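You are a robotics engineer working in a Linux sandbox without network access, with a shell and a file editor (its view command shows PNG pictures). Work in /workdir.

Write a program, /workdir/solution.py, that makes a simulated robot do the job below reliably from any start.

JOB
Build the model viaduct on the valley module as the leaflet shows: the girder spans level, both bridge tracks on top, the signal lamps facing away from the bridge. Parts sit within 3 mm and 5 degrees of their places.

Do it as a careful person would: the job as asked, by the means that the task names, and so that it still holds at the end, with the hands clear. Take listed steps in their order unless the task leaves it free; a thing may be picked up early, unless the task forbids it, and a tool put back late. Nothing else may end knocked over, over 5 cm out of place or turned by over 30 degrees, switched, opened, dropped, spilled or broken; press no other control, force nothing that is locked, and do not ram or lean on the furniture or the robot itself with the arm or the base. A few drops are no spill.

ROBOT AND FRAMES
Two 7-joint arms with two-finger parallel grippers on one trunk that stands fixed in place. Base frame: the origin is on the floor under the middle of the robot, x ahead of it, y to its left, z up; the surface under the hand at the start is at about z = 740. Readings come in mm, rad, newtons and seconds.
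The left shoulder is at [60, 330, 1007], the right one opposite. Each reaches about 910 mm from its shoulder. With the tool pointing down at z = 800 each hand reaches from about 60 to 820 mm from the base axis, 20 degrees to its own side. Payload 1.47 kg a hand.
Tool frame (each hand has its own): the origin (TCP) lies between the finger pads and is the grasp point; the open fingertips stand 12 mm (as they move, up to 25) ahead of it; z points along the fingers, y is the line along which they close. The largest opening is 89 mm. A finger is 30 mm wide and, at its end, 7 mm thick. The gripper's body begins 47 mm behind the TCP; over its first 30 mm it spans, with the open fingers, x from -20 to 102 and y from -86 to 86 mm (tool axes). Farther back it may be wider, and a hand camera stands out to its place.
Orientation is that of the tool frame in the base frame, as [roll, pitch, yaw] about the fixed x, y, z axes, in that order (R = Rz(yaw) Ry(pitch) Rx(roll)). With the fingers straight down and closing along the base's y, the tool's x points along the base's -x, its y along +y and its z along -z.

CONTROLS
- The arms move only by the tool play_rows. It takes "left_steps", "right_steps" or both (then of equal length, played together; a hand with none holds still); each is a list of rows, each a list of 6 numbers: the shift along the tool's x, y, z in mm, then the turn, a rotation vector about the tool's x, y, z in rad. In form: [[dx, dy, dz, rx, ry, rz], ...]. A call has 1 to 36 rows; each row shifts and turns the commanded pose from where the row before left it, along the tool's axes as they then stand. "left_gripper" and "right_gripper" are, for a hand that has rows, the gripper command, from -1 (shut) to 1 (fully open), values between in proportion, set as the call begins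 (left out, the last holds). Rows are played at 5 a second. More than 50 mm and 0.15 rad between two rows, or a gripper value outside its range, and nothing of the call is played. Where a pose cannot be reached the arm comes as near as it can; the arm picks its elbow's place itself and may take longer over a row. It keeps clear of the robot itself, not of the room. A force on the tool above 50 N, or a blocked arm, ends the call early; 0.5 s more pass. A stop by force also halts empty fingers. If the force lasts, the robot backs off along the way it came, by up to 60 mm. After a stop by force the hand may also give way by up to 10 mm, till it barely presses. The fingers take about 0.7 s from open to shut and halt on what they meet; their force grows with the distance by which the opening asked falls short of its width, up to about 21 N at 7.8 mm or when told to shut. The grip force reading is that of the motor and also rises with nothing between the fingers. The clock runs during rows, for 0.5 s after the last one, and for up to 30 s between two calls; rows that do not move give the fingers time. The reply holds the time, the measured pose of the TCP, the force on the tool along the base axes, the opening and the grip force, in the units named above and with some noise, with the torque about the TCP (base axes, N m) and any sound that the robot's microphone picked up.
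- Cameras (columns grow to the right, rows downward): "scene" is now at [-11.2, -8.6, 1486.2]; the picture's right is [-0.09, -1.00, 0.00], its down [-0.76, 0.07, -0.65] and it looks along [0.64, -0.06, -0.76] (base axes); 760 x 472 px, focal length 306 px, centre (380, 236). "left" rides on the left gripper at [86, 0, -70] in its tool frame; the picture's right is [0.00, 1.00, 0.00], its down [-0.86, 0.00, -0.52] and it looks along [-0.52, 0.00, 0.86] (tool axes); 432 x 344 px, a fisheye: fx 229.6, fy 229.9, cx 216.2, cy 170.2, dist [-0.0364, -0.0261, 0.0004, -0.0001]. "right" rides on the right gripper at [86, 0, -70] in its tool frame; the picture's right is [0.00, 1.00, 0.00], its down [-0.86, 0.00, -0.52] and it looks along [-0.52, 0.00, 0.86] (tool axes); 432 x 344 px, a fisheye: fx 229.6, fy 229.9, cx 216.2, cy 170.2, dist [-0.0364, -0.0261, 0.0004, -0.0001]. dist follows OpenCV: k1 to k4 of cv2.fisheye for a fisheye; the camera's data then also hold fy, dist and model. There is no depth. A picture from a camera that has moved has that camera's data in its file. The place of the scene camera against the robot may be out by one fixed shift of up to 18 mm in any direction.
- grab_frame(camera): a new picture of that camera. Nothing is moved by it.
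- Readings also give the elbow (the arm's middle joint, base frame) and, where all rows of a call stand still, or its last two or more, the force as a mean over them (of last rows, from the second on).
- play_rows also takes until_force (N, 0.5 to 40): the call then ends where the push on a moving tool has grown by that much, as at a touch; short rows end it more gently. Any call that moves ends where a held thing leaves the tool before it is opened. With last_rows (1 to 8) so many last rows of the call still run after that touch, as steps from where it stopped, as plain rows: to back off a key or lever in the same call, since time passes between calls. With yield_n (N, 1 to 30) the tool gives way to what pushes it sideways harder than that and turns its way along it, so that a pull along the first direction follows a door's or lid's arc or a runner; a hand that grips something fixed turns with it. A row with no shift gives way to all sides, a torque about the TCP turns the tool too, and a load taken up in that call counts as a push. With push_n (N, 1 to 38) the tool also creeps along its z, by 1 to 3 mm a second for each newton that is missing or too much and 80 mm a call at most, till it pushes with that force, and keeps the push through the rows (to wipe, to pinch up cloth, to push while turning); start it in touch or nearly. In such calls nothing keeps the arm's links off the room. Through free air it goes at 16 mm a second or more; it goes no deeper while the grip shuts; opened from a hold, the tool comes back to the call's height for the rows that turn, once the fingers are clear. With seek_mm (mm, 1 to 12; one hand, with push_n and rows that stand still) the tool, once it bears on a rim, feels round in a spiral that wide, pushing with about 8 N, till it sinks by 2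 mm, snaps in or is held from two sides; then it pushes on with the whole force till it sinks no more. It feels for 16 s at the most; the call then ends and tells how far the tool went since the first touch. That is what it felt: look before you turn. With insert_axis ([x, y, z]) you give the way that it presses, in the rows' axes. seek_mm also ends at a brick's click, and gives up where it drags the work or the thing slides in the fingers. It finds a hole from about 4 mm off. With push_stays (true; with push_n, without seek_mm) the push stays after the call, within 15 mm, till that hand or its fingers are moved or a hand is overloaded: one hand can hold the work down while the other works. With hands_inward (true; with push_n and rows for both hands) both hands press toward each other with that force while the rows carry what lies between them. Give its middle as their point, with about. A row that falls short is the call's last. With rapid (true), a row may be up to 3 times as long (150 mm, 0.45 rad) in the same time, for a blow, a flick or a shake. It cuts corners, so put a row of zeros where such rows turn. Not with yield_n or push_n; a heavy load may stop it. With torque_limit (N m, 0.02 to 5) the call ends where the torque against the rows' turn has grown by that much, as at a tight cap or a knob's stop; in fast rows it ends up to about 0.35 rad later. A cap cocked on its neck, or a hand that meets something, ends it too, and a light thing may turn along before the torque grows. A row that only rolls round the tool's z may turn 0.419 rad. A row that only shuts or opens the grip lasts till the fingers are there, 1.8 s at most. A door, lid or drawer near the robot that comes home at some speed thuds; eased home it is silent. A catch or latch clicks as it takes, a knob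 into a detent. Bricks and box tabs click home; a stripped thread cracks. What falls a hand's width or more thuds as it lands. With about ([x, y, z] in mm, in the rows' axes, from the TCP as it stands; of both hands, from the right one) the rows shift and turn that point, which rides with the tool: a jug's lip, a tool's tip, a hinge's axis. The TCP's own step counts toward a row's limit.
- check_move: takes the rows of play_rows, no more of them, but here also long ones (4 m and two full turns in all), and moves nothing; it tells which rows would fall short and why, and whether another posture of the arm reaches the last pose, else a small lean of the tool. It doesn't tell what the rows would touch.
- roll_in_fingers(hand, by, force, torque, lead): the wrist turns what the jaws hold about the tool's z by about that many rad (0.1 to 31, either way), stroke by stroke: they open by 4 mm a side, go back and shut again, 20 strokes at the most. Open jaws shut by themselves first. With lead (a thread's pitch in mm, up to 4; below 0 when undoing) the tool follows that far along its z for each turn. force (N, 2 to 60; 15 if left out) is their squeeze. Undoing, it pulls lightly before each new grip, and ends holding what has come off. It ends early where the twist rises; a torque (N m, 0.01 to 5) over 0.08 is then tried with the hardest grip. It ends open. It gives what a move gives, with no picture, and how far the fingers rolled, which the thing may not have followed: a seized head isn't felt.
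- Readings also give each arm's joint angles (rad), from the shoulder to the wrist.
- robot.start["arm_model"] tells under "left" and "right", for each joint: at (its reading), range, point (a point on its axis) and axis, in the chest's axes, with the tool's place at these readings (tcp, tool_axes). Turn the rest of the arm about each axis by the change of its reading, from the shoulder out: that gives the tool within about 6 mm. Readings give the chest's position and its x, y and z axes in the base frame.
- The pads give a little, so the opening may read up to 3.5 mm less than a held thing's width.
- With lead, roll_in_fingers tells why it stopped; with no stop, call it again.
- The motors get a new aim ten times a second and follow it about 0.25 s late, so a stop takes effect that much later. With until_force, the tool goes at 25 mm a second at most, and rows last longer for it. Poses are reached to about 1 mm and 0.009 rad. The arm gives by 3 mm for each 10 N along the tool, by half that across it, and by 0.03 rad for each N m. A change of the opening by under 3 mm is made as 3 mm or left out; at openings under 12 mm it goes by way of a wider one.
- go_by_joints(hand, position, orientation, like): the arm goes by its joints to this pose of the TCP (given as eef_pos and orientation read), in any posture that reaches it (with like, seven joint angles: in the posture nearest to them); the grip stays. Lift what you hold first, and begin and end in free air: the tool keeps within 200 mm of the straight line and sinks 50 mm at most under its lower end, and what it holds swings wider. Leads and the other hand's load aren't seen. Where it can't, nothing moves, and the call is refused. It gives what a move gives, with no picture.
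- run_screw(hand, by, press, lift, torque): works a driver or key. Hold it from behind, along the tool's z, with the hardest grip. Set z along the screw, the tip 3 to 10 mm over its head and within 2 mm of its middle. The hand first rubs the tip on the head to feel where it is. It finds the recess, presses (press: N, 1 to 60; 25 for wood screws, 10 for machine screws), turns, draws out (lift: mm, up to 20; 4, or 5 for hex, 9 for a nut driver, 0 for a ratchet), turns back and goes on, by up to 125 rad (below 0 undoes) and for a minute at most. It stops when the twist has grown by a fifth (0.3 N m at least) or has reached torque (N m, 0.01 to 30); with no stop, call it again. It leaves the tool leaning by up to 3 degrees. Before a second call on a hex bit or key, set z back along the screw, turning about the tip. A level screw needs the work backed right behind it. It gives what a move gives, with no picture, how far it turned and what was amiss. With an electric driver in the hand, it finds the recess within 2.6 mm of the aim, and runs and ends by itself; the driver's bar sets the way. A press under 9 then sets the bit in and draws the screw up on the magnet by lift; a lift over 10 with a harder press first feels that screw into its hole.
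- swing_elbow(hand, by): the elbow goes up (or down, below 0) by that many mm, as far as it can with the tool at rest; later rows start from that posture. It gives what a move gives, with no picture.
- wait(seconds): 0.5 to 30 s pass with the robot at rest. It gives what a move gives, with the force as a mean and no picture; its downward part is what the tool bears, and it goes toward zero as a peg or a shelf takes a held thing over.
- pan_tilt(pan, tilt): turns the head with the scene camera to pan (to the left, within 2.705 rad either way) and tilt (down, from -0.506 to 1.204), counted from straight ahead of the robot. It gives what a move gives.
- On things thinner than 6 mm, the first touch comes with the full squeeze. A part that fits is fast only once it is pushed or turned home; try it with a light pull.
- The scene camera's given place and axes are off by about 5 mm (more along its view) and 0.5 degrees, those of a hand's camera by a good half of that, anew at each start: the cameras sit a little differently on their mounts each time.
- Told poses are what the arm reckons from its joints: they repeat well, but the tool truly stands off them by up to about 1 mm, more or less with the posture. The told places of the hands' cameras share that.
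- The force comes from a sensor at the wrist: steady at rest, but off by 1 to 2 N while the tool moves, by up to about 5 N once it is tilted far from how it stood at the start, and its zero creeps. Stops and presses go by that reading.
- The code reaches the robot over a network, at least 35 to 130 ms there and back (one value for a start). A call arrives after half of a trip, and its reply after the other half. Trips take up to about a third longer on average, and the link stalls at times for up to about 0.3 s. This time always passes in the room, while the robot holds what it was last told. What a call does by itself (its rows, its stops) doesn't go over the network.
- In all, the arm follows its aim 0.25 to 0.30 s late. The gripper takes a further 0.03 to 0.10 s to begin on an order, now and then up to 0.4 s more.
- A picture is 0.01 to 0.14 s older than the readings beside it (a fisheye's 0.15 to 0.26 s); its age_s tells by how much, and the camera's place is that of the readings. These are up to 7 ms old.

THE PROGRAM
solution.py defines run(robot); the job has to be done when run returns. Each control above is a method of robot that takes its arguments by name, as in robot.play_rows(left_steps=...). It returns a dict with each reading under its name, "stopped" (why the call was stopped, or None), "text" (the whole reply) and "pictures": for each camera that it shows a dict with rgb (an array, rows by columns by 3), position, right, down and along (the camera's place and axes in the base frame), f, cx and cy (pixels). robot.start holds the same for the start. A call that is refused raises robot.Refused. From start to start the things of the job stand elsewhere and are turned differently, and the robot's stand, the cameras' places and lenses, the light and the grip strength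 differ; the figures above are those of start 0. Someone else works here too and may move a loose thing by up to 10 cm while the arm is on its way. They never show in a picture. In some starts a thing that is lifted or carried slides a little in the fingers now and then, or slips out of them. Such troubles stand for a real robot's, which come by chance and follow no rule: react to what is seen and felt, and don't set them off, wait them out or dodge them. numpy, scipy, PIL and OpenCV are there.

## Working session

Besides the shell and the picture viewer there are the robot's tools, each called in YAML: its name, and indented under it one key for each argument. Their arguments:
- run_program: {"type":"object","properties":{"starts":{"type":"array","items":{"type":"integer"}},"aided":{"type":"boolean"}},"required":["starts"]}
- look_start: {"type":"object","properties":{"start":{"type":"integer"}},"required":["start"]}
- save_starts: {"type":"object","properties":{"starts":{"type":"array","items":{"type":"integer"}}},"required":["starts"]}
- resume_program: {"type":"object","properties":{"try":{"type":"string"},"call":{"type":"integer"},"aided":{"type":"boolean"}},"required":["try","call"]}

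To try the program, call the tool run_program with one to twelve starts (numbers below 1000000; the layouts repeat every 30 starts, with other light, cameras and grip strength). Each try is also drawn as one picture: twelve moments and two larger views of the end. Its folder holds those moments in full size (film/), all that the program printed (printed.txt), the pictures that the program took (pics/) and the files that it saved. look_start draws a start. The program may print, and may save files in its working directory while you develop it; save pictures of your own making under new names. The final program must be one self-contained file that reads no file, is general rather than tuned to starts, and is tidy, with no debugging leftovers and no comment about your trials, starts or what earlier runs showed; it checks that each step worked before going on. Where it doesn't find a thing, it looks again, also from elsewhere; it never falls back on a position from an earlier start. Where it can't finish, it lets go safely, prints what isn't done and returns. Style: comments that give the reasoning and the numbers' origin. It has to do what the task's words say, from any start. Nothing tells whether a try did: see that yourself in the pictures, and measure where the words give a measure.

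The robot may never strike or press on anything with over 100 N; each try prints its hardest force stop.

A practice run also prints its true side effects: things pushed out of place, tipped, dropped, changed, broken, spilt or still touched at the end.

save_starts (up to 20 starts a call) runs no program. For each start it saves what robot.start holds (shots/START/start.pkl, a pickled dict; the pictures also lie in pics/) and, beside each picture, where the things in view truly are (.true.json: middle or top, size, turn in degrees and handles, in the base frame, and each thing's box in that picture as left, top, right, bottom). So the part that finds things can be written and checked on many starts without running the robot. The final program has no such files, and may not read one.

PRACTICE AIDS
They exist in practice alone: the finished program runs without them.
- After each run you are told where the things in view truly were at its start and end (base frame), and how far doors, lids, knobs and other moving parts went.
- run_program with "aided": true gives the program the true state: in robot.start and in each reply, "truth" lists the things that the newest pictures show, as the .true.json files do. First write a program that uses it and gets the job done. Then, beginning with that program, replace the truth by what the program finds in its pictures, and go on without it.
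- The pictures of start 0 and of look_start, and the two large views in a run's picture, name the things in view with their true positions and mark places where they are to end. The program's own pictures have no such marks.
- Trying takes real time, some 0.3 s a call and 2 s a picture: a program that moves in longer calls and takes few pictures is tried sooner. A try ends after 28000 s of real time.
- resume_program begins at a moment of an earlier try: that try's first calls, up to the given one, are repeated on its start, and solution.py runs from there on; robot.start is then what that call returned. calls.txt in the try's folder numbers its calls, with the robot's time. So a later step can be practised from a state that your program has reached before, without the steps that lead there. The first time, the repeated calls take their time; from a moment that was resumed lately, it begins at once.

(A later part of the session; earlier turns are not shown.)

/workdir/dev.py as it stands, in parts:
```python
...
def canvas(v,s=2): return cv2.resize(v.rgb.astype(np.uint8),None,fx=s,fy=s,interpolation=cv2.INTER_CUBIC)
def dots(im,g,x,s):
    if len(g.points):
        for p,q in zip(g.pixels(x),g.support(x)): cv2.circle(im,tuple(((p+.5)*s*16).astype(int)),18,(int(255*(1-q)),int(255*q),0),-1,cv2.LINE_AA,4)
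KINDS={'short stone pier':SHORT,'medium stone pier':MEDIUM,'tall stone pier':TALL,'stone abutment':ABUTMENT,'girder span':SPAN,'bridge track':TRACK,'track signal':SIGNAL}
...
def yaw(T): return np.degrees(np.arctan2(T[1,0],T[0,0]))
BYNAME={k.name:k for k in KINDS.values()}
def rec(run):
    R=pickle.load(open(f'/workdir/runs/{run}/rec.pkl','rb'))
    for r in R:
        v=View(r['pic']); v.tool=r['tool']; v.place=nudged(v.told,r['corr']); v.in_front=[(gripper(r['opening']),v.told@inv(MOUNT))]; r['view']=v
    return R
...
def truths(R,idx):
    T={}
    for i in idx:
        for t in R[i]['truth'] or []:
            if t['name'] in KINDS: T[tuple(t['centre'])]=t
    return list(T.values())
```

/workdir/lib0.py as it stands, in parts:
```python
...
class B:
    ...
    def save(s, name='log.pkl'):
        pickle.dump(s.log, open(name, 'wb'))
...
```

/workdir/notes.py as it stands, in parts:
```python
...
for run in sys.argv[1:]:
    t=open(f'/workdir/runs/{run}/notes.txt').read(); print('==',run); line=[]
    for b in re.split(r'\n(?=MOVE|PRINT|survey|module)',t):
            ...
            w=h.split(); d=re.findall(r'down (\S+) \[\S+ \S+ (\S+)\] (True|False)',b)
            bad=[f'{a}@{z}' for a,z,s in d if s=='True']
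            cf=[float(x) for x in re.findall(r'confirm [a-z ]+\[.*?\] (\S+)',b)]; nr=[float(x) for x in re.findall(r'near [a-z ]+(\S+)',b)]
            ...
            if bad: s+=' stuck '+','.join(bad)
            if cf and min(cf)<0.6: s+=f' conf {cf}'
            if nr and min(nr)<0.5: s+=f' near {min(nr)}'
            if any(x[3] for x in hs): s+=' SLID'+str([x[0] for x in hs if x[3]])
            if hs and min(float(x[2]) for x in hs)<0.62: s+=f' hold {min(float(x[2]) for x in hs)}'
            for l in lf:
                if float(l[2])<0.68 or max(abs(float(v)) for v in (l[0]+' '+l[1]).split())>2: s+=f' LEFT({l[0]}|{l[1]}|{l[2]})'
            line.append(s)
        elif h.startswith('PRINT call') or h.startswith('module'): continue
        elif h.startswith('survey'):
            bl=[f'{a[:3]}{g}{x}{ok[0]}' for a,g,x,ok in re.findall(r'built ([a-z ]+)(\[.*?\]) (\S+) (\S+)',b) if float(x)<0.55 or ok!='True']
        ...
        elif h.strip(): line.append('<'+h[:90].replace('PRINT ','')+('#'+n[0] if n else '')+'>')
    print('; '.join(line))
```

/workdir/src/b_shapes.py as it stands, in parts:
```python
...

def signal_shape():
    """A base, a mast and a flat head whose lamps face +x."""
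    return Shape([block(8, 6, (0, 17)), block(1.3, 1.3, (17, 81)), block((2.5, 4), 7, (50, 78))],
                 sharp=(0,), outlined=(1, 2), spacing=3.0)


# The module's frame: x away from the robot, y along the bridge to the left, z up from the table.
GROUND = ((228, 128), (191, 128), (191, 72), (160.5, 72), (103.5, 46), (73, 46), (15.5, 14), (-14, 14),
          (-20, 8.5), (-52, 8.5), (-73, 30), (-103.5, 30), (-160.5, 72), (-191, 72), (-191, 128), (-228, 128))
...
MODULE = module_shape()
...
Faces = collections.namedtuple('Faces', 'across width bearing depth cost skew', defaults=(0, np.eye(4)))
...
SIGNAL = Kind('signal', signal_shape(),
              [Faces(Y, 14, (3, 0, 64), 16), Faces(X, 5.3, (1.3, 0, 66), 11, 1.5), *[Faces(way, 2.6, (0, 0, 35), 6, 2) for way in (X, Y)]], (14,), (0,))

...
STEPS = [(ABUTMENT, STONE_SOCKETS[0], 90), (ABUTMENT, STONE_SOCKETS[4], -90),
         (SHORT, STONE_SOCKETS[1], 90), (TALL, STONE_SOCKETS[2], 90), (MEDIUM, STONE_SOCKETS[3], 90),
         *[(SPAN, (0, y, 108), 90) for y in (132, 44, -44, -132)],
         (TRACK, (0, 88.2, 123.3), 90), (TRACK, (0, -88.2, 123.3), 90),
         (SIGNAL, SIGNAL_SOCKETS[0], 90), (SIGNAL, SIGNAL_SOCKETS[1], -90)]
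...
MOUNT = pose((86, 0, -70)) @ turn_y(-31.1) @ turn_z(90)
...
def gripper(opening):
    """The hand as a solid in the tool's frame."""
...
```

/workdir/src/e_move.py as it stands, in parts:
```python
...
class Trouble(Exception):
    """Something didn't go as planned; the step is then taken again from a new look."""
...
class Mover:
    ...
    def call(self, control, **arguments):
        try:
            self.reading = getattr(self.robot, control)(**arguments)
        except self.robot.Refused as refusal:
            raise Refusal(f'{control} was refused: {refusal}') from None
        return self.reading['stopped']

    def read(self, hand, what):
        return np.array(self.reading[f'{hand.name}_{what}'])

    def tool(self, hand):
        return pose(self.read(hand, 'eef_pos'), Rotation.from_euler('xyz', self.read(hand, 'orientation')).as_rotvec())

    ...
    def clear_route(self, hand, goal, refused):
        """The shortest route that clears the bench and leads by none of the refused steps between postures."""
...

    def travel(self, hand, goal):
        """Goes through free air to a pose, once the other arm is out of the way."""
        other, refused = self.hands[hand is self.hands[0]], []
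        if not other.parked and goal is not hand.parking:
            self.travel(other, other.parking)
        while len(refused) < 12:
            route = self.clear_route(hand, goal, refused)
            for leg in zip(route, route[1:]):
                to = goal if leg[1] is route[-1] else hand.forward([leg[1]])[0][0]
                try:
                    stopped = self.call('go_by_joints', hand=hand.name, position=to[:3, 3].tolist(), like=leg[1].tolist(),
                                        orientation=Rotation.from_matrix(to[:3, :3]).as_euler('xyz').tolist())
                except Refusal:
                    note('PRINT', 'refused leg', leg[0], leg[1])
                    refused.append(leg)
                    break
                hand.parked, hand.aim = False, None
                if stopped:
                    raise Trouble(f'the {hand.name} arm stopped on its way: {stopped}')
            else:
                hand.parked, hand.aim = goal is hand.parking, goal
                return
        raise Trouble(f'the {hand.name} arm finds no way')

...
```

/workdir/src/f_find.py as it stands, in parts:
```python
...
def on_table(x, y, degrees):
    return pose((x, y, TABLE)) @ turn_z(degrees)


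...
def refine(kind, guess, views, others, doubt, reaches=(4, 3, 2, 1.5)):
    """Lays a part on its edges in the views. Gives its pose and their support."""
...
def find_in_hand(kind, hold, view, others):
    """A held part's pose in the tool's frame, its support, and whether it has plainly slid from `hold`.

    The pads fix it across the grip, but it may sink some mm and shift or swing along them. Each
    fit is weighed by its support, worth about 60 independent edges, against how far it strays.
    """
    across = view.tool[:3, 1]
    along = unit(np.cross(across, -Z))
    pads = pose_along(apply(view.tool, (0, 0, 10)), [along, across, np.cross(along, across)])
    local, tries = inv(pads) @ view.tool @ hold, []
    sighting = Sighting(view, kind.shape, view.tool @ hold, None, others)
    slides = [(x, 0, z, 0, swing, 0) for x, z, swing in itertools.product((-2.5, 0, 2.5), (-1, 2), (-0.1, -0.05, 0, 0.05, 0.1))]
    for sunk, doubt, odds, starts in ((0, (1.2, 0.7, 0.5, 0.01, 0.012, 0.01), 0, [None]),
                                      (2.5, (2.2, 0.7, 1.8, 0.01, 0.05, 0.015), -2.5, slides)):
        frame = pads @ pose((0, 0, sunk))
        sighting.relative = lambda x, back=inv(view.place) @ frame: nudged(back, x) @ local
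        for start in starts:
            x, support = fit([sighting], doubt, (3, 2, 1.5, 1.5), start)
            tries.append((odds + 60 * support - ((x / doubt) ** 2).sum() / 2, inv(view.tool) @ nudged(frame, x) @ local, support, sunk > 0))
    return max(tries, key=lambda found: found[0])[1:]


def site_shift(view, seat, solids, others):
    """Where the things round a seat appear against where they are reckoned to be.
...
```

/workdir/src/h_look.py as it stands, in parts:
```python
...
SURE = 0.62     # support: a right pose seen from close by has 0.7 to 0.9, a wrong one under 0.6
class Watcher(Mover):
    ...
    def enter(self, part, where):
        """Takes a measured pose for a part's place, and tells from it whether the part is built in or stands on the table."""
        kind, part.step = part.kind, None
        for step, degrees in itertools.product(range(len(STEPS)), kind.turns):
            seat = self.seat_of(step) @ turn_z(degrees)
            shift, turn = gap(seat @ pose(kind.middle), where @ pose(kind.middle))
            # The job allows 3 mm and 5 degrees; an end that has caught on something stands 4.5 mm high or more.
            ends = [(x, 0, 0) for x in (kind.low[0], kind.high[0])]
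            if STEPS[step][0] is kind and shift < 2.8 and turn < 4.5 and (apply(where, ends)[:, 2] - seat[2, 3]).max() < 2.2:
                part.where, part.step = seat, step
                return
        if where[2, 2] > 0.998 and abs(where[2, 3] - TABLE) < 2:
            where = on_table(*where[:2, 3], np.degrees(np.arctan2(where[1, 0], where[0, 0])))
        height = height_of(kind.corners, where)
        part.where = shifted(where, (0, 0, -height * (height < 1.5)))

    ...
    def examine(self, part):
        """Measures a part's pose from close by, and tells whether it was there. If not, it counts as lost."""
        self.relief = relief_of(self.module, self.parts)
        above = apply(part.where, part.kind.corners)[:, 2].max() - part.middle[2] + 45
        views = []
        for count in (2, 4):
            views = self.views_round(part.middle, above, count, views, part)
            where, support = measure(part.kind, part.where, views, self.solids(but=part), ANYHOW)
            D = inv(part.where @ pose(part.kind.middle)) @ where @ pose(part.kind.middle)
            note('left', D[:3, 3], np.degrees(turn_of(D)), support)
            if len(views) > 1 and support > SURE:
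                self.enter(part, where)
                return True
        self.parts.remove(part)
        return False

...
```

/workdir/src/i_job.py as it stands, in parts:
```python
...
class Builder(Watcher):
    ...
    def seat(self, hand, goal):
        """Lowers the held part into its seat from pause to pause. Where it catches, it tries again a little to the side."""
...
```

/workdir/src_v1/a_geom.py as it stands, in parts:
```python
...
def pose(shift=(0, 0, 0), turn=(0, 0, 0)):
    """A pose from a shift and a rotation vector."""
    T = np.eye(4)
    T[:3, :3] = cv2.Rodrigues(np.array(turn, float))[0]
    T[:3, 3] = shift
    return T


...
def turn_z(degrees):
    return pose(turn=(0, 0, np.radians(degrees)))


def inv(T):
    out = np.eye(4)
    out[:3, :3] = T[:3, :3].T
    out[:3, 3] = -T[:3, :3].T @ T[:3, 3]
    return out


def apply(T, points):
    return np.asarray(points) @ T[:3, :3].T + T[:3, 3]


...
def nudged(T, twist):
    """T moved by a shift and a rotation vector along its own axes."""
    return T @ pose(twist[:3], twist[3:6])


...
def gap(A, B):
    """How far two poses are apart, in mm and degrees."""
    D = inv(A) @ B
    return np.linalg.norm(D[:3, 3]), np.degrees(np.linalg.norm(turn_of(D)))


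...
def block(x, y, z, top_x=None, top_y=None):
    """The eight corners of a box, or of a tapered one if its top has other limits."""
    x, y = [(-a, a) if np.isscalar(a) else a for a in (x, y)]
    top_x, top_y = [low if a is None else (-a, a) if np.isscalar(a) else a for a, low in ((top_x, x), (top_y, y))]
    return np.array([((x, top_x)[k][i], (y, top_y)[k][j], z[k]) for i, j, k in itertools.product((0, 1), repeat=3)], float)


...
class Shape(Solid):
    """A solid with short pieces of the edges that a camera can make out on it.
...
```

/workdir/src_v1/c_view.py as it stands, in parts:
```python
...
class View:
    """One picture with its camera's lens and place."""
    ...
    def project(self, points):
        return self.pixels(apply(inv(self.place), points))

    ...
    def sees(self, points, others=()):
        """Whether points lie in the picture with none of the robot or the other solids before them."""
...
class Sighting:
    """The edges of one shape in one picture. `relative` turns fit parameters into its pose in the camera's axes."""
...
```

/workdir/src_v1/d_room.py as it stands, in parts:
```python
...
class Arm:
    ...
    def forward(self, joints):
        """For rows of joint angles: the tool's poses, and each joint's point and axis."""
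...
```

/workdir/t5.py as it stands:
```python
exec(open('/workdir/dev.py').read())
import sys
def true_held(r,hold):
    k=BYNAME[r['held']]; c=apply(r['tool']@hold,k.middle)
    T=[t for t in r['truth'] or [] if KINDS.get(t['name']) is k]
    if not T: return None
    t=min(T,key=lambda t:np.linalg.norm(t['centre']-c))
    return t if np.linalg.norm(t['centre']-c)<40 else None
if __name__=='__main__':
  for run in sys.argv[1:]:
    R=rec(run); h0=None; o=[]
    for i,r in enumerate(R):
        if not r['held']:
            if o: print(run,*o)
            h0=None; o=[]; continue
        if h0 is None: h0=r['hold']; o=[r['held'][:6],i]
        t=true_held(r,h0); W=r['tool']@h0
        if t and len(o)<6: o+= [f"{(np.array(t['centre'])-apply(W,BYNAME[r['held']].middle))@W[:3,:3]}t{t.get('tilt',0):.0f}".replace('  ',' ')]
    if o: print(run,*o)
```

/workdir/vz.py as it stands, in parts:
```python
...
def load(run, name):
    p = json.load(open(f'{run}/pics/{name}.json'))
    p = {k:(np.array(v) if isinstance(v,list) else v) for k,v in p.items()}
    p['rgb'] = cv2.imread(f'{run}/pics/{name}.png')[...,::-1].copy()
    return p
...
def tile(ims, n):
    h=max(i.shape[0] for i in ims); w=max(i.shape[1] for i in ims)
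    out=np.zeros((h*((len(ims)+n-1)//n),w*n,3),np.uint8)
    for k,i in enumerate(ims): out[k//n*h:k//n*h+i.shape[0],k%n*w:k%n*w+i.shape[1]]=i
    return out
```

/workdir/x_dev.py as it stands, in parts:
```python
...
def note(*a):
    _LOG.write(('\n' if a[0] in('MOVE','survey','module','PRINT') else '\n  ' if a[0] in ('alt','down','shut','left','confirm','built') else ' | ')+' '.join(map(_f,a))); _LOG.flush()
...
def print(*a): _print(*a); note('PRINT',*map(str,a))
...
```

run_program:
  starts: [9,10]
  aided: true

```text
start 9: the program ran to its end; ended at 998 s after 668 calls; force stops 0; side effects: none; picture: runs/018_start9/film.png
truly, at the start (base frame, mm): short stone pier middle [486.0, -386.0, 774.0], turned -88.0 degrees; tall stone pier middle [494.0, 278.0, 790.0], turned 11.0 degrees; medium stone pier middle [593.0, 248.0, 782.0], turned 25.0 degrees; stone abutment middle [767.0, 221.0, 770.0], turned 125.0 degrees; bridge track middle [459.0, 63.0, 745.0], turned -89.0 degrees; track signal middle [485.0, 209.0, 781.0], turned -165.0 degrees; stone abutment middle [464.0, -326.0, 770.0], turned 59.0 degrees; bridge track middle [466.0, -130.0, 745.0], turned -86.0 degrees; track signal middle [600.0, -360.0, 781.0], turned -173.0 degrees; girder span middle [651.0, 340.0, 750.0], turned 4.0 degrees; girder span middle [514.0, 58.0, 750.0], turned -97.0 degrees; girder span middle [554.0, -155.0, 750.0], turned 72.0 degrees; girder span middle [691.0, -329.0, 750.0], turned -9.0 degrees; valley module middle [647.0, -40.0, 808.0], turned -90.0 degrees; wheelset middle [530.0, 374.0, 754.0], turned -90.0 degrees; wheelset middle [530.0, 418.0, 754.0], turned -90.0 degrees
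truly, at the end (base frame, mm): short stone pier middle [647.0, 47.0, 820.0], turned -90.0 degrees; tall stone pier middle [647.0, -41.0, 804.0], turned -90.0 degrees; medium stone pier middle [647.0, -128.0, 812.0], turned 90.0 degrees; stone abutment middle [647.0, 136.0, 842.0], turned 90.0 degrees; bridge track middle [647.0, 48.0, 868.0], turned -90.0 degrees; track signal middle [614.0, 169.0, 909.0], turned 91.0 degrees; stone abutment middle [647.0, -216.0, 842.0], turned -90.0 degrees; bridge track middle [648.0, -129.0, 868.0], turned -90.0 degrees; track signal middle [680.0, -249.0, 909.0], turned -89.0 degrees; girder span middle [647.0, 91.0, 858.0], turned 90.0 degrees; girder span middle [647.0, 3.0, 858.0], turned -90.0 degrees; girder span middle [647.0, -84.0, 858.0], turned 90.0 degrees; girder span middle [647.0, -172.0, 858.0], turned -90.0 degrees; green lead middle [364.0, -519.0, 743.0]; green plug middle [478.0, -490.0, 746.0], turned -90.0 degrees; green plug middle [478.0, -548.0, 746.0], turned -90.0 degrees
the signal does not sit right
the signal does not sit right
the signal does not go in

start 10: the program ran to its end; ended at 1153 s after 744 calls; force stops 0; side effects: none; picture: runs/018_start10/film.png
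truly, at the start (base frame, mm): short stone pier middle [602.0, -392.0, 774.0], turned -7.0 degrees; tall stone pier middle [786.0, 202.0, 790.0], turned -117.0 degrees; medium stone pier middle [695.0, 216.0, 782.0], turned -112.0 degrees; stone abutment middle [590.0, 203.0, 770.0], turned 123.0 degrees; bridge track middle [485.0, 28.0, 745.0], turned -99.0 degrees; track signal middle [503.0, 176.0, 781.0], turned 147.0 degrees; stone abutment middle [713.0, -360.0, 770.0], turned 93.0 degrees; bridge track middle [476.0, -178.0, 745.0], turned -88.0 degrees; track signal middle [459.0, -317.0, 781.0], turned -168.0 degrees; girder span middle [559.0, 79.0, 750.0], turned -90.0 degrees; girder span middle [547.0, -30.0, 750.0], turned -90.0 degrees; girder span middle [535.0, -147.0, 750.0], turned 92.0 degrees; girder span middle [512.0, -404.0, 750.0], turned 45.0 degrees; valley module middle [647.0, -90.0, 808.0], turned -90.0 degrees; wheelset middle [530.0, 324.0, 754.0], turned -90.0 degrees; green plug middle [478.0, -540.0, 746.0], turned -90.0 degrees
truly, at the end (base frame, mm): short stone pier middle [647.0, -2.0, 820.0], turned -90.0 degrees; tall stone pier middle [647.0, -91.0, 804.0], turned -90.0 degrees; medium stone pier middle [647.0, -179.0, 812.0], turned -90.0 degrees; stone abutment middle [646.0, -266.0, 842.0], turned -90.0 degrees; bridge track middle [647.0, -2.0, 868.0], turned 90.0 degrees; track signal middle [614.0, 119.0, 909.0], turned 88.0 degrees; stone abutment middle [647.0, 85.0, 842.0], turned 90.0 degrees; bridge track middle [647.0, -179.0, 868.0], turned -90.0 degrees; track signal middle [680.0, -299.0, 909.0], turned -91.0 degrees; girder span middle [647.0, 42.0, 858.0], turned -90.0 degrees; girder span middle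 [647.0, -47.0, 858.0], turned -90.0 degrees; girder span middle [647.0, -134.0, 858.0], turned 90.0 degrees; girder span middle [647.0, -222.0, 858.0], turned 90.0 degrees; green lead middle [364.0, -569.0, 743.0]; green plug middle [478.0, -540.0, 746.0], turned -90.0 degrees; wheelset middle [530.0, 456.0, 754.0], turned -90.0 degrees
the left arm finds no way
the left arm finds no way
the signal does not sit right
the signal does not sit right
the signal does not go in
```

```bash
cd /workdir && python3 notes.py 018_start9 018_start10 | cut -c1-1500; grep -h -m2 'refused leg' runs/018_start10/notes.txt; grep -h -o 'left \[.*\] \[.*\] 0\.[0-9]*' runs/018_start9/notes.txt | head -16; grep -A12 -m1 'MOVE bridge' runs/018_start9/notes.txt | cut -c1-200
```

```text
== 018_start9
<S >; abul38/30T#21; <refused leg [0.0 0.3 0.0 1.6 0.5 0.9 2.0] [0.8 0.3 0.0 2.1 -0.7 0.6 -1.8]>; <refused leg [0.1 0.3 -0.0 1.6 0.5 0.9 2.0] [0.8 0.2 0.0 2.0 -0.6 0.7 -1.9]>; <refused leg [0.1 0.3 -0.0 1.6 0.5 0.9 2.0] [0.8 0.1 0.0 1.9 -0.5 0.8 -2.0]>; <refused leg [0.1 0.1 0.0 1.8 0.5 1.0 2.0] [0.8 0.3 0.0 2.1 -0.7 0.6 -1.8]>; <refused leg [0.1 0.1 -0.0 1.8 0.5 1.0 2.0] [0.8 0.2 0.0 2.0 -0.6 0.7 -1.9]>; <refused leg [0.1 0.1 -0.0 1.8 0.5 1.0 2.0] [0.8 0.1 0.0 1.9 -0.5 0.8 -2.0]>; <refused leg [0.1 0.1 -0.0 1.8 0.5 1.0 2.0] [0.9 -0.0 0.0 2.1 -0.6 0.9 -1.9]#23>; abul38/0#26; abur38/0#32; shor38/10#38; tall38/20#45; medl24/20#50; girl28/0#56; girl28/0#63; girr3/10#70; girr28/10#77 hold 0.6; bril31/0#84; brir31/0#90 LEFT(-0.6 -0.5 1.1|-2.8 0.4 0.2|0.69); sigl14/0#96 stuck -1.50@6.1 LEFT(0.1 0.5 0.8|-0.4 -0.4 -5.4|0.71); <the signal does not sit right>; sigl14/1#103 stuck -1.50@7.3 LEFT(-0.0 -0.1 0.7|0.2 0.1 3.9|0.73); sigr14/0#109 stuck -1.50@6.0 LEFT(0.4 -0.3 0.2|-0.0 -0.3 6.6|0.68); <the signal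 does not sit right>; sigr14/0#116 stuck -1.50@7.7,-1.50@7.3,-1.50@7.5,-1.50@8.9,-1.50@7.0,-1.50@8.7,-1.50@8.9,-1.50@7.3 hold 0.55; <the signal does not go in#126>; sigr14/0#129 stuck -1.50@0.1 LEFT(-0.0 0.2 0.1|-0.3 -0.4 3.7|0.72); <S >
== 018_start10
<S >; abur38/20#21; abul38/10T#27; abur38/0#32 LEFT(-0.3 -0.3 -0.2|0.1 0.5 0.6|0.67); shor24/10#38; tall24/20#44; <refused leg [0.2 0.4 0.0 1.3 0.1 1.1 2.8] [0.8 0.5 0.0 1.3 -0.3 1.1 -2.3]>; <refused leg [0.2 0.4 -0.1 1.3 0.1 1.1 2.8] [0.8 0.5 0.0 1.3 -0.3 1.1 -2.3]>; <refused leg [0.2 0.4 -0.1 1.3 0.1 1.1 2.8] [0.7 0.4 0.0 1.2 -0.2 1.3 -2.4]>; <refused leg [0.2 0.4 -0.1 1.3 0.1 1.1 2.8] [0.7 0.4 0.0 1.4 -0.3 1.1 -2.4]>; <refused leg [0.2 0.4 -0.1 1.3 0.1 1.1 2.8] [0.8 0.5 0.0 1.1 -0.2 1.3 -2.3]>; <refused leg [0.2 0.4 0.0 1.1 0.1 1.3 2.8] [0.7 0.4 0.0 1.2 -0.2 1.3 -2.4]>; <refused leg [0.2 0.4 -0.1 1.1 0.1 1.3 2.8] [0.7 0.4 0.0 1.2 -0.2 1.3 -2.4]>; <refused leg [0.2 0.4 -0.1 1.1 0.1 1.3 2.8] [0.8 0.5 0.0 1.1 -0.2 1.3 -2.3]>; <refused leg [0.2 0.4 -0.1 1.1 0.1 1.3 2.8] [0.7 0.7 0.0 0.9 -0.2 1.2 -2.4]>; <refused leg [0.2 0.4 -0.1 1.1 0.1 1.3 2.8] [0.8 0.5 0.0 1.3 -0.3 1.1 -2.3]>; <refused leg [0.2 0.4 -0.1 1.1 0.1 1.3 2.8] [0.7 0.4 0.0 1.4 -0.3 1.1 -2.4]>; <refused leg [0.2 0.2 0.0 1.3 0.1 1.3 2.8] [0.7 0.7 0.0 1.1 -0.2 1.1 -2.4]>; <the left arm finds no way#45>; talr38/0#48 SLID['2.8 0.6 -0.8']; medl24/30#53; <refused leg [0.2 0.3 -0.1 1.9 0.3 0.4 2.7] [0.8 0.5 0.0 1.1 -0.4 1.2 -2.2]>; <refused leg [0.2 0.3 -0.1 1.9 0.3 0.4 2.7] [0.9 0.7 0.0 0.9 -0.4 1.3 -2.2]>; <refused leg [0.2 0.2 0.0 1.9 0.2 0.5 2.8] [0.8 0.5 0.0 1.3 -0.5 1.0 -2.1]>; <refused leg [0.2 0.2 -0.0 1.9 0.2 0.5 2.7] [0.8 0.2 0.0 1.6 -0.5 1.0 -2.1]>; <refused leg [0.2 0.2 -0.0 1.9 0.2 0.5 2.7] [0.8 0.2 0.0 1.8 -
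PRINT refused leg [0.2 0.4 0.0 1.3 0.1 1.1 2.8] [0.8 0.5 0.0 1.3 -0.3 1.1 -2.3]
PRINT refused leg [0.2 0.4 -0.1 1.3 0.1 1.1 2.8] [0.8 0.5 0.0 1.3 -0.3 1.1 -2.3]
left [1.2 0.7 0.3] [-0.0 0.7 -0.4] 0.74
left [-0.1 -0.2 0.3] [0.1 0.6 0.3] 0.75
left [-0.3 0.4 -0.1] [0.5 -0.3 -0.1] 0.70
left [-0.5 -0.1 -0.3] [0.5 0.3 -0.2] 0.68
left [0.3 -0.0 -0.1] [-0.0 0.2 0.1] 0.77
left [0.5 -0.3 0.3] [-0.5 0.7 0.1] 0.71
left [-0.4 -0.4 -0.3] [-0.4 0.2 -0.1] 0.82
left [-0.4 -0.1 -0.2] [0.2 0.0 0.1] 0.83
left [-0.4 0.4 0.1] [0.1 -0.2 0.1] 0.75
left [0.5 -0.5 -0.2] [-0.3 0.1 0.2] 0.77
left [0.7 -0.5 0.3] [-0.8 0.1 0.1] 0.80
left [-0.6 -0.5 1.1] [-2.8 0.4 0.2] 0.69
left [0.1 0.5 0.8] [-0.4 -0.4 -5.4] 0.71
left [-0.0 -0.1 0.7] [0.2 0.1 3.9] 0.73
left [0.4 -0.3 0.2] [-0.0 -0.3 6.6] 0.68
left [-0.3 0.1 1.0] [-0.2 0.1 -6.6] 0.72
MOVE bridge track left 1.14 30.80 0.01 True 559.90 | #84 | near signal 0.81 | near bridge track 0.77
  confirm bridge track [0.5 0.0] 0.82 | #85
  confirm bridge track [0.2 0.0] 0.90
  shut 30.80 22.90 [0.0 -0.3 -0.1] | #86 | hold [-0.0 -0.4 0.4] [-0.3 0.2 -0.1] 0.86  | site [0.2 -0.2 -0.3] 0.76 | off [0.2 0.0 35.8] [-2.5 1.9 0.1]
  down 16 [0.4 0.0 16.1] False [0.2 -0.3 -0.4] [40.0 10.0 10.0] | #87 | hold [0.3 -0.1 0.5] [-0.3 0.2 -0.1] 0.86  | site [0.1 0.1 0.0] 0.71 | off [-0.0 -0.2 16.2] [-2.3 1.9 0.1]
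  down -1.50 [0.5 1.2 0.1] False [0.1 -0.8 1.3] [170.0 30.0 10.0] | #88 | #89
  left [0.7 -0.5 0.3] [-0.8 0.1 0.1] 0.80
MOVE bridge track right 1.14 30.80 0.05 True 602.20 | #90 | near bridge track 0.74
  confirm bridge track [0.4 0.1] 0.71 | #91
  confirm bridge track [0.4 0.0] 0.77
  shut 30.80 22.90 [-0.6 0.3 0.1] | #92 | hold [-0.0 -0.3 0.3] [-0.1 -0.1 -0.0] 0.80  | site [0.1 0.4 -0.3] 0.73 | off [-0.3 -0.1 35.4] [-2.3 -4.1 -0.4]
  down 16 [0.2 0.3 16.0] False [-0.8 0.5 -0.3] [-70.0 -120.0 0.0] | #93 | hold [0.2 -0.1 0.4] [-0.1 -0.0 0.0] 0.79  | site [-0.1 0.5 -0.1] 0.70 | off [0.3 -0.1 15.9] [-2.1 -3.1 -2.3]
  down -1.50 [0.6 -0.7 0.4] False [-0.8 0.7 2.9] [-220.0 -10.0 -20.0] | #94 | #95
```

```bash
cd /workdir && cat > t11.py <<'E'
exec(open('/workdir/dev.py').read())
R=rec('018_start9'); ims=[]
for i in (96,97,101,102,109,110,114,115):
    r=R[i]; v=r['view']; t=min([t for t in r['truth'] if t['name']=='track signal'],key=lambda t:np.linalg.norm(t['centre']-v.tool[:3,3]))
    W=pose((*t['centre'][:2],t['foot_top_z'][0]))@turn_z(t['yaw']); O=[(MODULE,r['module'])]
    W2,s=refine(SIGNAL,W,[v],O,np.array([1.5,1.5,.3,.002,.002,.001])); W3,s3=refine(SIGNAL,W,[v],O,np.array([1.5,1.5,.3,.002,.002,.1])); print(i,t['yaw'],round(s,2),round(yaw(W3),1),round(s3,2))
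    for over in (0,1):
        im=canvas(v,5)
        if over: dots(im,Sighting(v,SIGNAL.shape,W2,lambda x:inv(v.place)@W2,O),None,5)
        c=(v.project(apply(W,[0,0,48]))*5).astype(int); im=cv2.copyMakeBorder(im,300,300,300,300,0); c+=300; ims.append(np.ascontiguousarray(im[c[1]-220:c[1]+220,c[0]-85:c[0]+85][::-1,::-1]))
vz.save('a',vz.tile(ims,8))
E
python3 t11.py
```

```text
96 -165.0 0.76 -165.7 0.76
97 -165.0 0.77 -164.6 0.78
101 89.0 0.73 86.4 0.75
102 89.0 0.58 82.0 0.67
109 -173.0 0.77 -174.4 0.76
110 -173.0 0.74 -173.6 0.74
114 -91.0 0.71 -84.9 0.72
115 -91.0 0.62 -95.0 0.62
```

View /workdir/v/a.png

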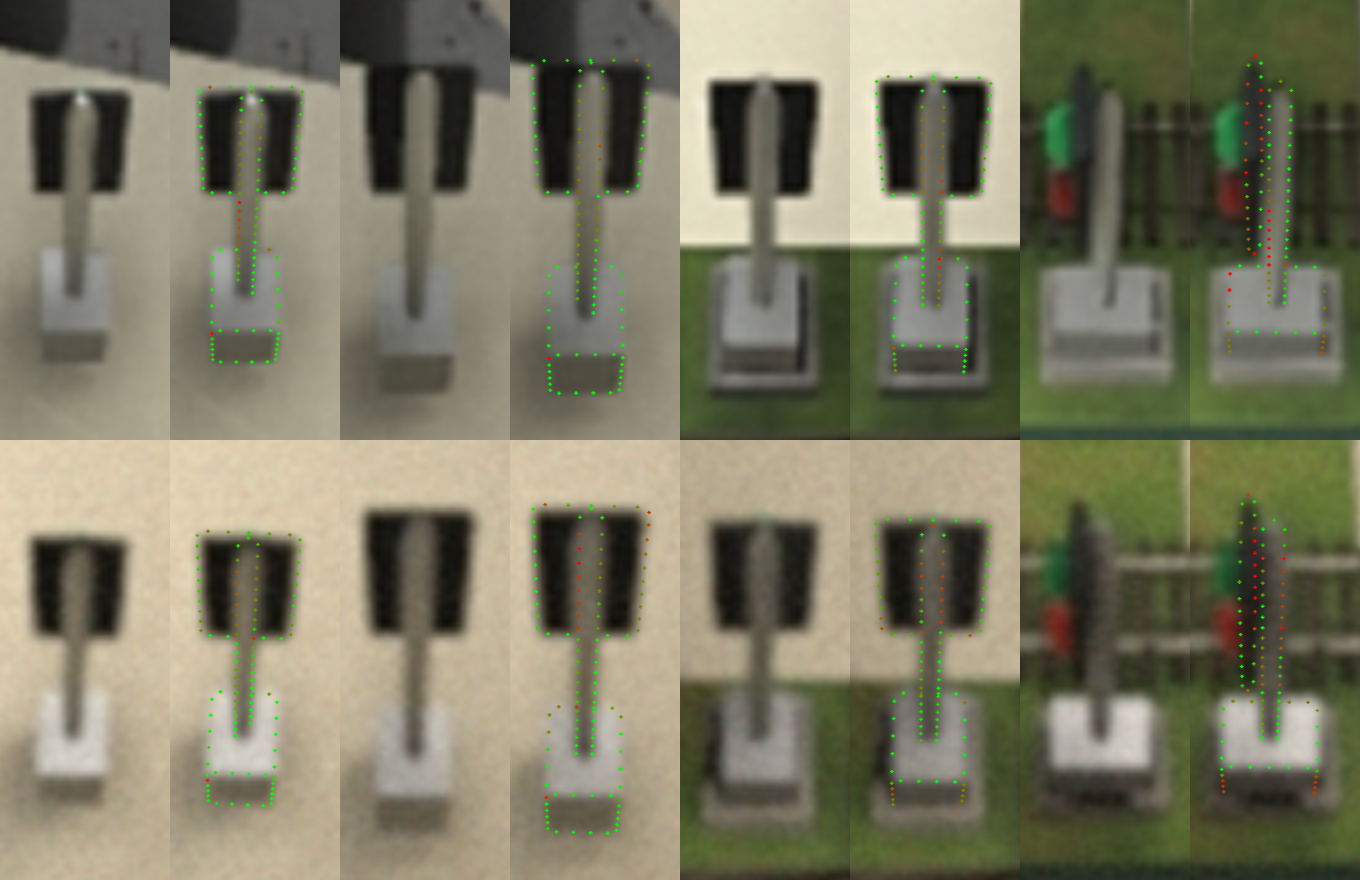

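```bash
cd /workdir && cat > t13.py <<'E'
exec(open('/workdir/t5.py').read().split("if __name__")[0])
import os
res=collections.defaultdict(list)
for run in sorted(os.path.basename(os.path.dirname(p)) for p in glob.glob('runs/'+sys.argv[1]+'*/rec.pkl')):
    R=pickle.load(open(f'runs/{run}/rec.pkl','rb'))
    for i,r in enumerate(R):
        if not r['held'] or not r['truth']: continue
        k=BYNAME[r['held']]; t=true_held(r,r['hold']); M=r['module']
        if not t or t['tilt']>1: continue
        W=r['tool']@r['hold']; seats=[M@pose(at)@turn_z(a+b) for kk,at,a in STEPS if kk is k for b in k.turns]; seat=min(seats,key=lambda s:sum(gap(s,W)))
        if gap(seat,W)[0]>22: continue
        v=View(r['pic']); v.tool=r['tool']; v.place=nudged(v.told,r['corr']); v.in_front=[(gripper(r['opening']),v.told@inv(MOUNT))]
        O=[(MODULE,M)]+[(BYNAME[n].shape,w) for n,w,b in r['parts'] if w is not None]; B=[(MODULE,M)]+[(BYNAME[n].shape,w) for n,w,b in r['parts'] if b]
        h,s,_=find_in_hand(k,r['hold'],v,O); sh,_=site_shift(v,seat,B,[(k.shape,v.tool@h)])
        Mt=on_table(round((M[0,3]-547)/50)*50+547,round((M[1,3]+40)/50)*50-40,0)
        est=apply(v.tool@h,k.middle)-apply(sh@seat,k.middle); tru=np.array(t['centre'])-apply(Mt@inv(M)@seat,k.middle)
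        y=v.tool[:3,1]; al=np.cross(y,Z); eye=apply(inv(W),v.place[:3,3])
        res[k.name[-4:]+('+' if eye[0]>30 else '-' if eye[0]<-30 else 'y')*(len(k.turns)==1)+('n' if abs(eye[1])>30 else '')].append([(est-tru)@al,(est-tru)@y,(est-tru)[2]])
np.set_printoptions(precision=2)
for k,e in res.items(): print(k,len(e),np.mean(e,0),np.std(e,0))
E
OMP_NUM_THREADS=1 python3 t13.py '01[5-8]'; grep -A8 'MOVE signal' runs/018_start9/notes.txt | grep -E 'down|shut' | cut -c1-230 | head -12
```

```text
ment+ 11 [-0.37 -0.17 -0.68] [0.67 0.41 0.56]
menty 2 [ 0.05 -0.16 -1.08] [0.1  0.02 0.06]
pier 19 [ 0.27  0.08 -0.16] [0.46 0.34 0.28]
piern 10 [ 0.45  0.02 -0.63] [0.39 0.43 0.43]
ment- 9 [ 0.11 -0.   -0.77] [0.82 0.34 0.84]
span 38 [-0.23 -0.16  0.69] [0.52 0.32 0.49]
rack 15 [0.03 0.04 0.83] [0.28 0.37 0.44]
gnal- 47 [ 0.17  0.16 -0.18] [0.69 0.5  0.66]
gnal+ 1 [-0.43 -0.52 -0.21] [0. 0. 0.]
  shut 14.10 22.40 [0.0 -0.1 0.1] | #98 | hold [-0.1 -0.2 -0.2] [0.1 -0.4 0.0] 0.71  | site [0.3 0.3 -0.5] 0.78 | off [-0.2 0.2 35.6] [3.9 -6.5 -0.9]
  down 14 [0.1 0.2 13.7] False [-0.2 -0.2 -0.5] [20.0 -40.0 0.0] | #99 | hold [0.3 -0.4 -0.1] [0.1 -0.3 0.1] 0.67  | site [0.2 0.3 -0.3] 0.80 | off [0.6 -0.5 14.2] [3.2 -5.8 1.3]
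  down -1.50 [0.3 0.4 6.1] True [-0.1 0.1 -0.6] [40.0 -10.0 10.0] | #100 | hold [0.3 -0.1 -0.2] [-0.5 -0.4 0.0] 0.66  | site [0.2 0.4 -0.4] 0.79 | off [0.1 0.1 14.3] [-7.8 -7.3 -0.7]
  down -1.50 [-0.5 0.9 0.4] False [-1.1 -0.2 3.1] [70.0 40.0 10.0] | #101 | #102
  shut 14.10 22.80 [0.0 -0.3 -0.1] | #104 | hold [-0.2 -0.4 0.1] [-0.1 0.1 0.3] 0.70  | site [0.3 0.3 -0.6] 0.77 | off [-0.0 -0.4 35.8] [-5.4 -1.4 -1.2]
  down 14 [-0.5 -0.1 13.6] False [0.0 -0.3 -0.1] [30.0 0.0 10.0] | #105 | hold [-0.1 -0.2 0.0] [-0.4 0.1 0.2] 0.68  | site [0.1 0.2 -0.4] 0.79 | off [0.1 0.3 13.7] [-11.1 -2.6 -2.3]
  down -1.50 [0.3 -0.1 7.3] True [-0.1 0.1 -0.5] [-30.0 -30.0 0.0] | #106 | hold [-0.0 -0.3 0.1] [-0.6 0.1 0.3] 0.68  | site [0.2 0.2 -0.4] 0.79 | off [-0.1 0.1 13.7] [-13.8 -1.6 -0.5]
  down -1.50 [0.0 1.1 1.2] False [-1.2 -1.0 4.9] [-80.0 100.0 10.0] | #107 | #108
  shut 14.10 23.30 [-0.4 0.5 0.1] | #111 | hold [1.0 0.4 -0.1] [0.2 -0.5 -0.1] 0.65  | site [-0.1 -0.5 -0.5] 0.65 | off [0.5 0.7 35.3] [2.8 -10.1 -7.8]
  down 14 [-0.1 -0.2 13.8] False [-0.3 0.7 0.0] [-110.0 -50.0 0.0] | #112 | hold [1.1 0.0 -0.1] [-0.2 -0.4 0.0] 0.64  | site [-0.3 -0.8 -0.6] 0.66 | off [-0.2 -0.2 14.2] [-2.1 -8.3 4.5]
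  down -1.50 [0.5 0.4 6.0] True [-0.2 0.3 0.0] [-100.0 -40.0 0.0] | #113 | hold [0.8 -0.1 0.1] [-0.1 -0.1 -0.0] 0.62  | site [-0.2 -0.6 -0.3] 0.68 | off [-0.1 -0.1 14.9] [-1.6 -1.9 3.5]
  down -1.50 [-0.6 -1.0 0.7] False [-0.2 2.6 1.5] [0.0 -30.0 20.0] | #114 | #115
```

```bash
cd /workdir && python3 - <<'E'
s=open('src/b_shapes.py').read()
a=s.index('def signal_shape'); b=s.index("# The module's frame")
s=s[:a]+'''def signal_shape():
    """A base, a mast and a flat head whose two lamps face +x."""
    lamps = [block((4, 6.3), 2.6, (z - 2.6, z + 2.6)) for z in (58, 70)]
    return Shape([block(8, 6, (0, 17)), block(1.3, 1.3, (17, 81)), block((2.3, 4), 6.9, (50, 78)), *lamps],
                 sharp=(0,), outlined=(1, 2, 3, 4), spacing=3.0)


'''+s[b:]
open('src/b_shapes.py','w').write(s)
E
cat > t11.py <<'E'
exec(open('/workdir/dev.py').read())
ims=[]
for run in ('018_start9','018_start10'):
  R=rec(run)
  for i,r in enumerate(R):
    v=r['view']
    for t in r['truth']:
        if t['name']!='track signal' or t['tilt'] or r['held']=='signal' or len(ims)>=16: continue
        W=pose((*t['centre'][:2],t['foot_top_z'][0]))@turn_z(t['yaw']); eye=apply(inv(W),v.place[:3,3]); O=[(MODULE,r['module'])] if r['module'] is not None else []
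        if np.linalg.norm(eye-(0,0,64))>165 or eye[0]<-25 or not v.sees(apply(W,[[0,0,64],[0,0,10]])).all(): continue
        W2,s=refine(SIGNAL,W,[v],O,np.array([1.5,1.5,.3,.002,.002,.001])); W3,s3=refine(SIGNAL,W,[v],O,np.array([1.5,1.5,.3,.002,.002,.1])); print(i,t['yaw'],round(s,2),round(yaw(W3),1),round(s3,2))
        for over in (0,1):
            im=canvas(v,5)
            if over: dots(im,Sighting(v,SIGNAL.shape,W2,lambda x:inv(v.place)@W2,O),None,5)
            c=(v.project(apply(W,[0,0,62]))*5).astype(int); im=cv2.copyMakeBorder(im,300,300,300,300,0); c+=300; ims.append(np.ascontiguousarray(im[c[1]-130:c[1]+130,c[0]-85:c[0]+85][::-1,::-1]))
vz.save('a',vz.tile(ims,8))
E
python3 t11.py
```

```text
102 89.0 0.59 82.7 0.64
108 91.0 0.67 93.2 0.68
115 -91.0 0.6 -95.4 0.6
128 -5.0 0.69 -6.4 0.7
134 -89.0 0.6 -86.7 0.61
141 91.0 0.66 90.2 0.66
151 -89.0 0.59 -91.0 0.59
28 147.0 0.75 145.6 0.76
```

View /workdir/v/a.png

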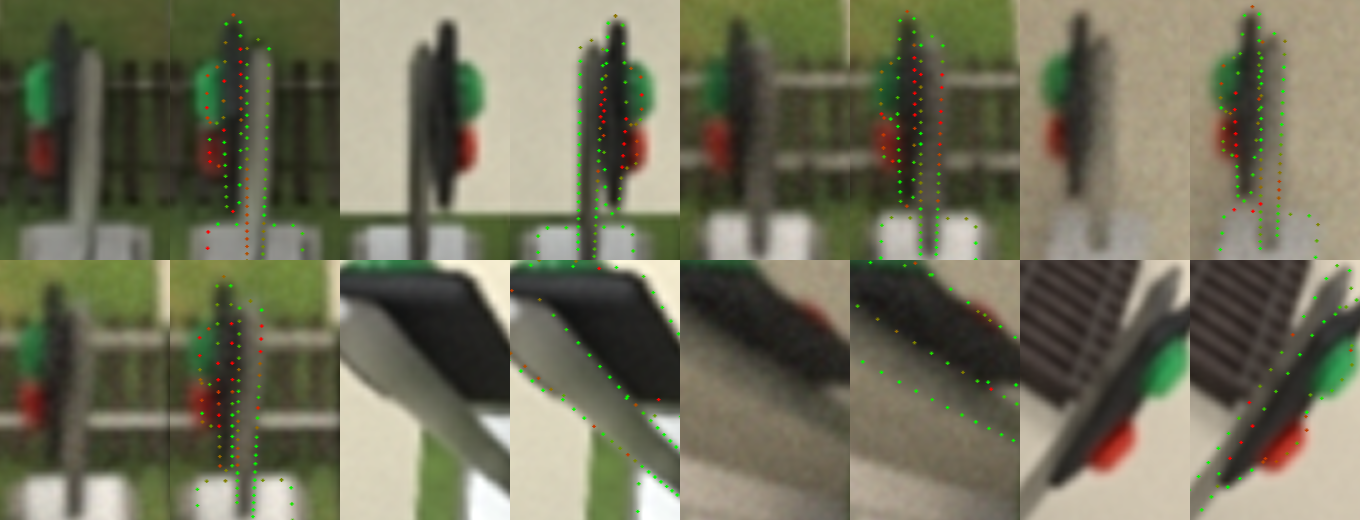

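```bash
cd /workdir && python3 - <<'E'
s=open('src/b_shapes.py').read()
s=s.replace("block((4, 6.3), 2.6, (z - 2.6, z + 2.6))","block((4, 6.4), 3, (z - 3, z + 3))")
s=s.replace("Faces(X, 5.3, (1.3, 0, 66), 11, 1.5)","Faces(X, 7.7, (2.5, 0, 66), 11, 1.5)")
open('src/b_shapes.py','w').write(s)
s=open('src/e_move.py').read()
s=s.replace('''            route = self.clear_route(hand, goal, refused)
            for leg in zip(route, route[1:]):
                to = goal if leg[1] is route[-1] else hand.forward([leg[1]])[0][0]
                try:
                    stopped = self.call('go_by_joints', hand=hand.name, position=to[:3, 3].tolist(), like=leg[1].tolist(),
                                        orientation=Rotation.from_matrix(to[:3, :3]).as_euler('xyz').tolist())
                except Refusal:
                    note('PRINT', 'refused leg', leg[0], leg[1])
                    refused.append(leg)
                    break
                hand.parked, hand.aim = False, None
                if stopped:
                    raise Trouble(f'the {hand.name} arm stopped on its way: {stopped}')
            else:
                hand.parked, hand.aim = goal is hand.parking, goal
                return
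''','''            route = self.clear_route(hand, goal, refused)
            try:
                for leg in zip(route, route[1:]):
                    # A loaded hand may not be turned by half a turn or more at once.
                    count = int(np.abs(leg[1] - leg[0])[[0, 6]].sum() / 2.8) + 1 if hand.part else 1
                    for joints in np.linspace(*leg, count + 1)[1:]:
                        self.swing(hand, joints, goal if np.allclose(joints, route[-1]) else hand.forward([joints])[0][0])
            except Refusal:
                note('PRINT', 'refused leg', leg[0], leg[1])
                refused.append(leg)
            else:
                hand.parked, hand.aim = goal is hand.parking, goal
                return
''')
s=s.replace('''    def travel(self''','''    def swing(self, hand, joints, to):
        stopped = self.call('go_by_joints', hand=hand.name, position=to[:3, 3].tolist(), like=joints.tolist(),
                            orientation=Rotation.from_matrix(to[:3, :3]).as_euler('xyz').tolist())
        hand.parked, hand.aim = False, None
        if stopped:
            raise Trouble(f'the {hand.name} arm stopped on its way: {stopped}')

    def travel(self''')
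open('src/e_move.py','w').write(s)
s=open('src/h_look.py').read()
s=s.replace('''            # The job allows 3 mm and 5 degrees; an end that has caught on something stands 4.5 mm high or more.
            ends = [(x, 0, 0) for x in (kind.low[0], kind.high[0])]
            if STEPS[step][0] is kind and shift < 2.8 and turn < 4.5 and (apply(where, ends)[:, 2] - seat[2, 3]).max() < 2.2:''','''            # The job allows 3 mm and 5 degrees. Sockets, pins and girders hold a part that is down within 3 degrees,
            # which is finer than it can be measured on a signal; an end that has caught stands 4.5 mm high or more.
            ends = apply(where, [(x, 0, 0) for x in (kind.low[0], kind.high[0])])[:, 2] - seat[2, 3]
            if STEPS[step][0] is kind and shift < 2.8 and turn < 15 and where[2, 2] > np.cos(np.radians(4.5)) and ends.max() < 2.2:''')
s=s.replace("if len(views) > 1 and support > SURE:","if len(views) > 1 and support > (SURE if count == 2 else 0.54):")
open('src/h_look.py','w').write(s)
s=open('src/f_find.py').read()
s=s.replace('''    for sunk, doubt, odds, starts in ((0, (1.2, 0.7, 0.5, 0.01, 0.012, 0.01), 0, [None]),
                                      (2.5, (2.2, 0.7, 1.8, 0.01, 0.05, 0.015), -2.5, slides)):''','''    twist = 0.03 if kind is SIGNAL else 0.01        # the pads can't square up the thin edges of a signal's head
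    for sunk, doubt, odds, starts in ((0, (1.2, 0.7, 0.5, 0.01, 0.012, twist), 0, [None]),
                                      (2.5, (2.2, 0.7, 1.8, 0.01, 0.05, twist), -2.5, slides)):''')
open('src/f_find.py','w').write(s)
s=open('notes.py').read()
s=s.replace("h.startswith('module'): continue","h.startswith('module'): continue\n        elif 'refused leg' in h: line.append('R')")
s=s.replace("float(l[2])<0.68","float(l[2])<0.64").replace("split())>2: s+=f' LEFT","split()[:5])>2: s+=f' LEFT")
s=s.replace("            line.append(s)\n","            line.append(s if ' ' in s or 'T#' in s else '.')\n").replace("print('; '.join(line))","print(' '.join(line))").replace("print('==',run); ","print(run[4:],end=': '); ")
s=s.replace("bad=[f'{a}@{z}' for","bad=[(a+'@' if a!='-1.50' else '')+z for").replace("min(cf)<0.6","min(cf)<0.5").replace("min(nr)<0.5","min(nr)<0.42").replace("<0.62: s+=f' hold","<0.55: s+=f' hold")
open('notes.py','w').write(s)
E
cat > fin.py <<'E'
# final truth of a recorded run against the seats; and where lost parts lie
exec(open('/workdir/dev.py').read())
import sys,os
for run in sys.argv[1:]:
    R=pickle.load(open(f'runs/{run}/rec.pkl','rb')); M=R[-1]['module']; Mt=on_table(round((M[0,3]-547)/50)*50+547,round((M[1,3]+40)/50)*50-40,0)
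    T=truths(R,range(len(R)-20,len(R))); o=[]; worst=0; n=0
    for t in T:
        k=KINDS[t['name']]; d,a=min((np.linalg.norm(apply(Mt@pose(at),k.middle)-t['centre']),abs((t['yaw']-a+90)%(360/len(k.turns))-90)) for kk,at,a in STEPS if kk is k)
        if d<6:
            n+=1; worst=max(worst,d)
            if d>2.2 or a>3 or t['tilt']>1: o.append(f"{k.name[:3]} {d:.1f} {a:.0f} t{t['tilt']}")
        elif t['tilt']>0 or t['foot_top_z'][0]>741: o.append(f"LIES {k.name[:3]} {np.array(t['centre'])-Mt[:3,3]} t{t['tilt']} y{t['yaw']}")
    print(run,n,f'{worst:.1f}',*o)
E
python3 mk.py x_dev.py
```

```text
1634 lines
```

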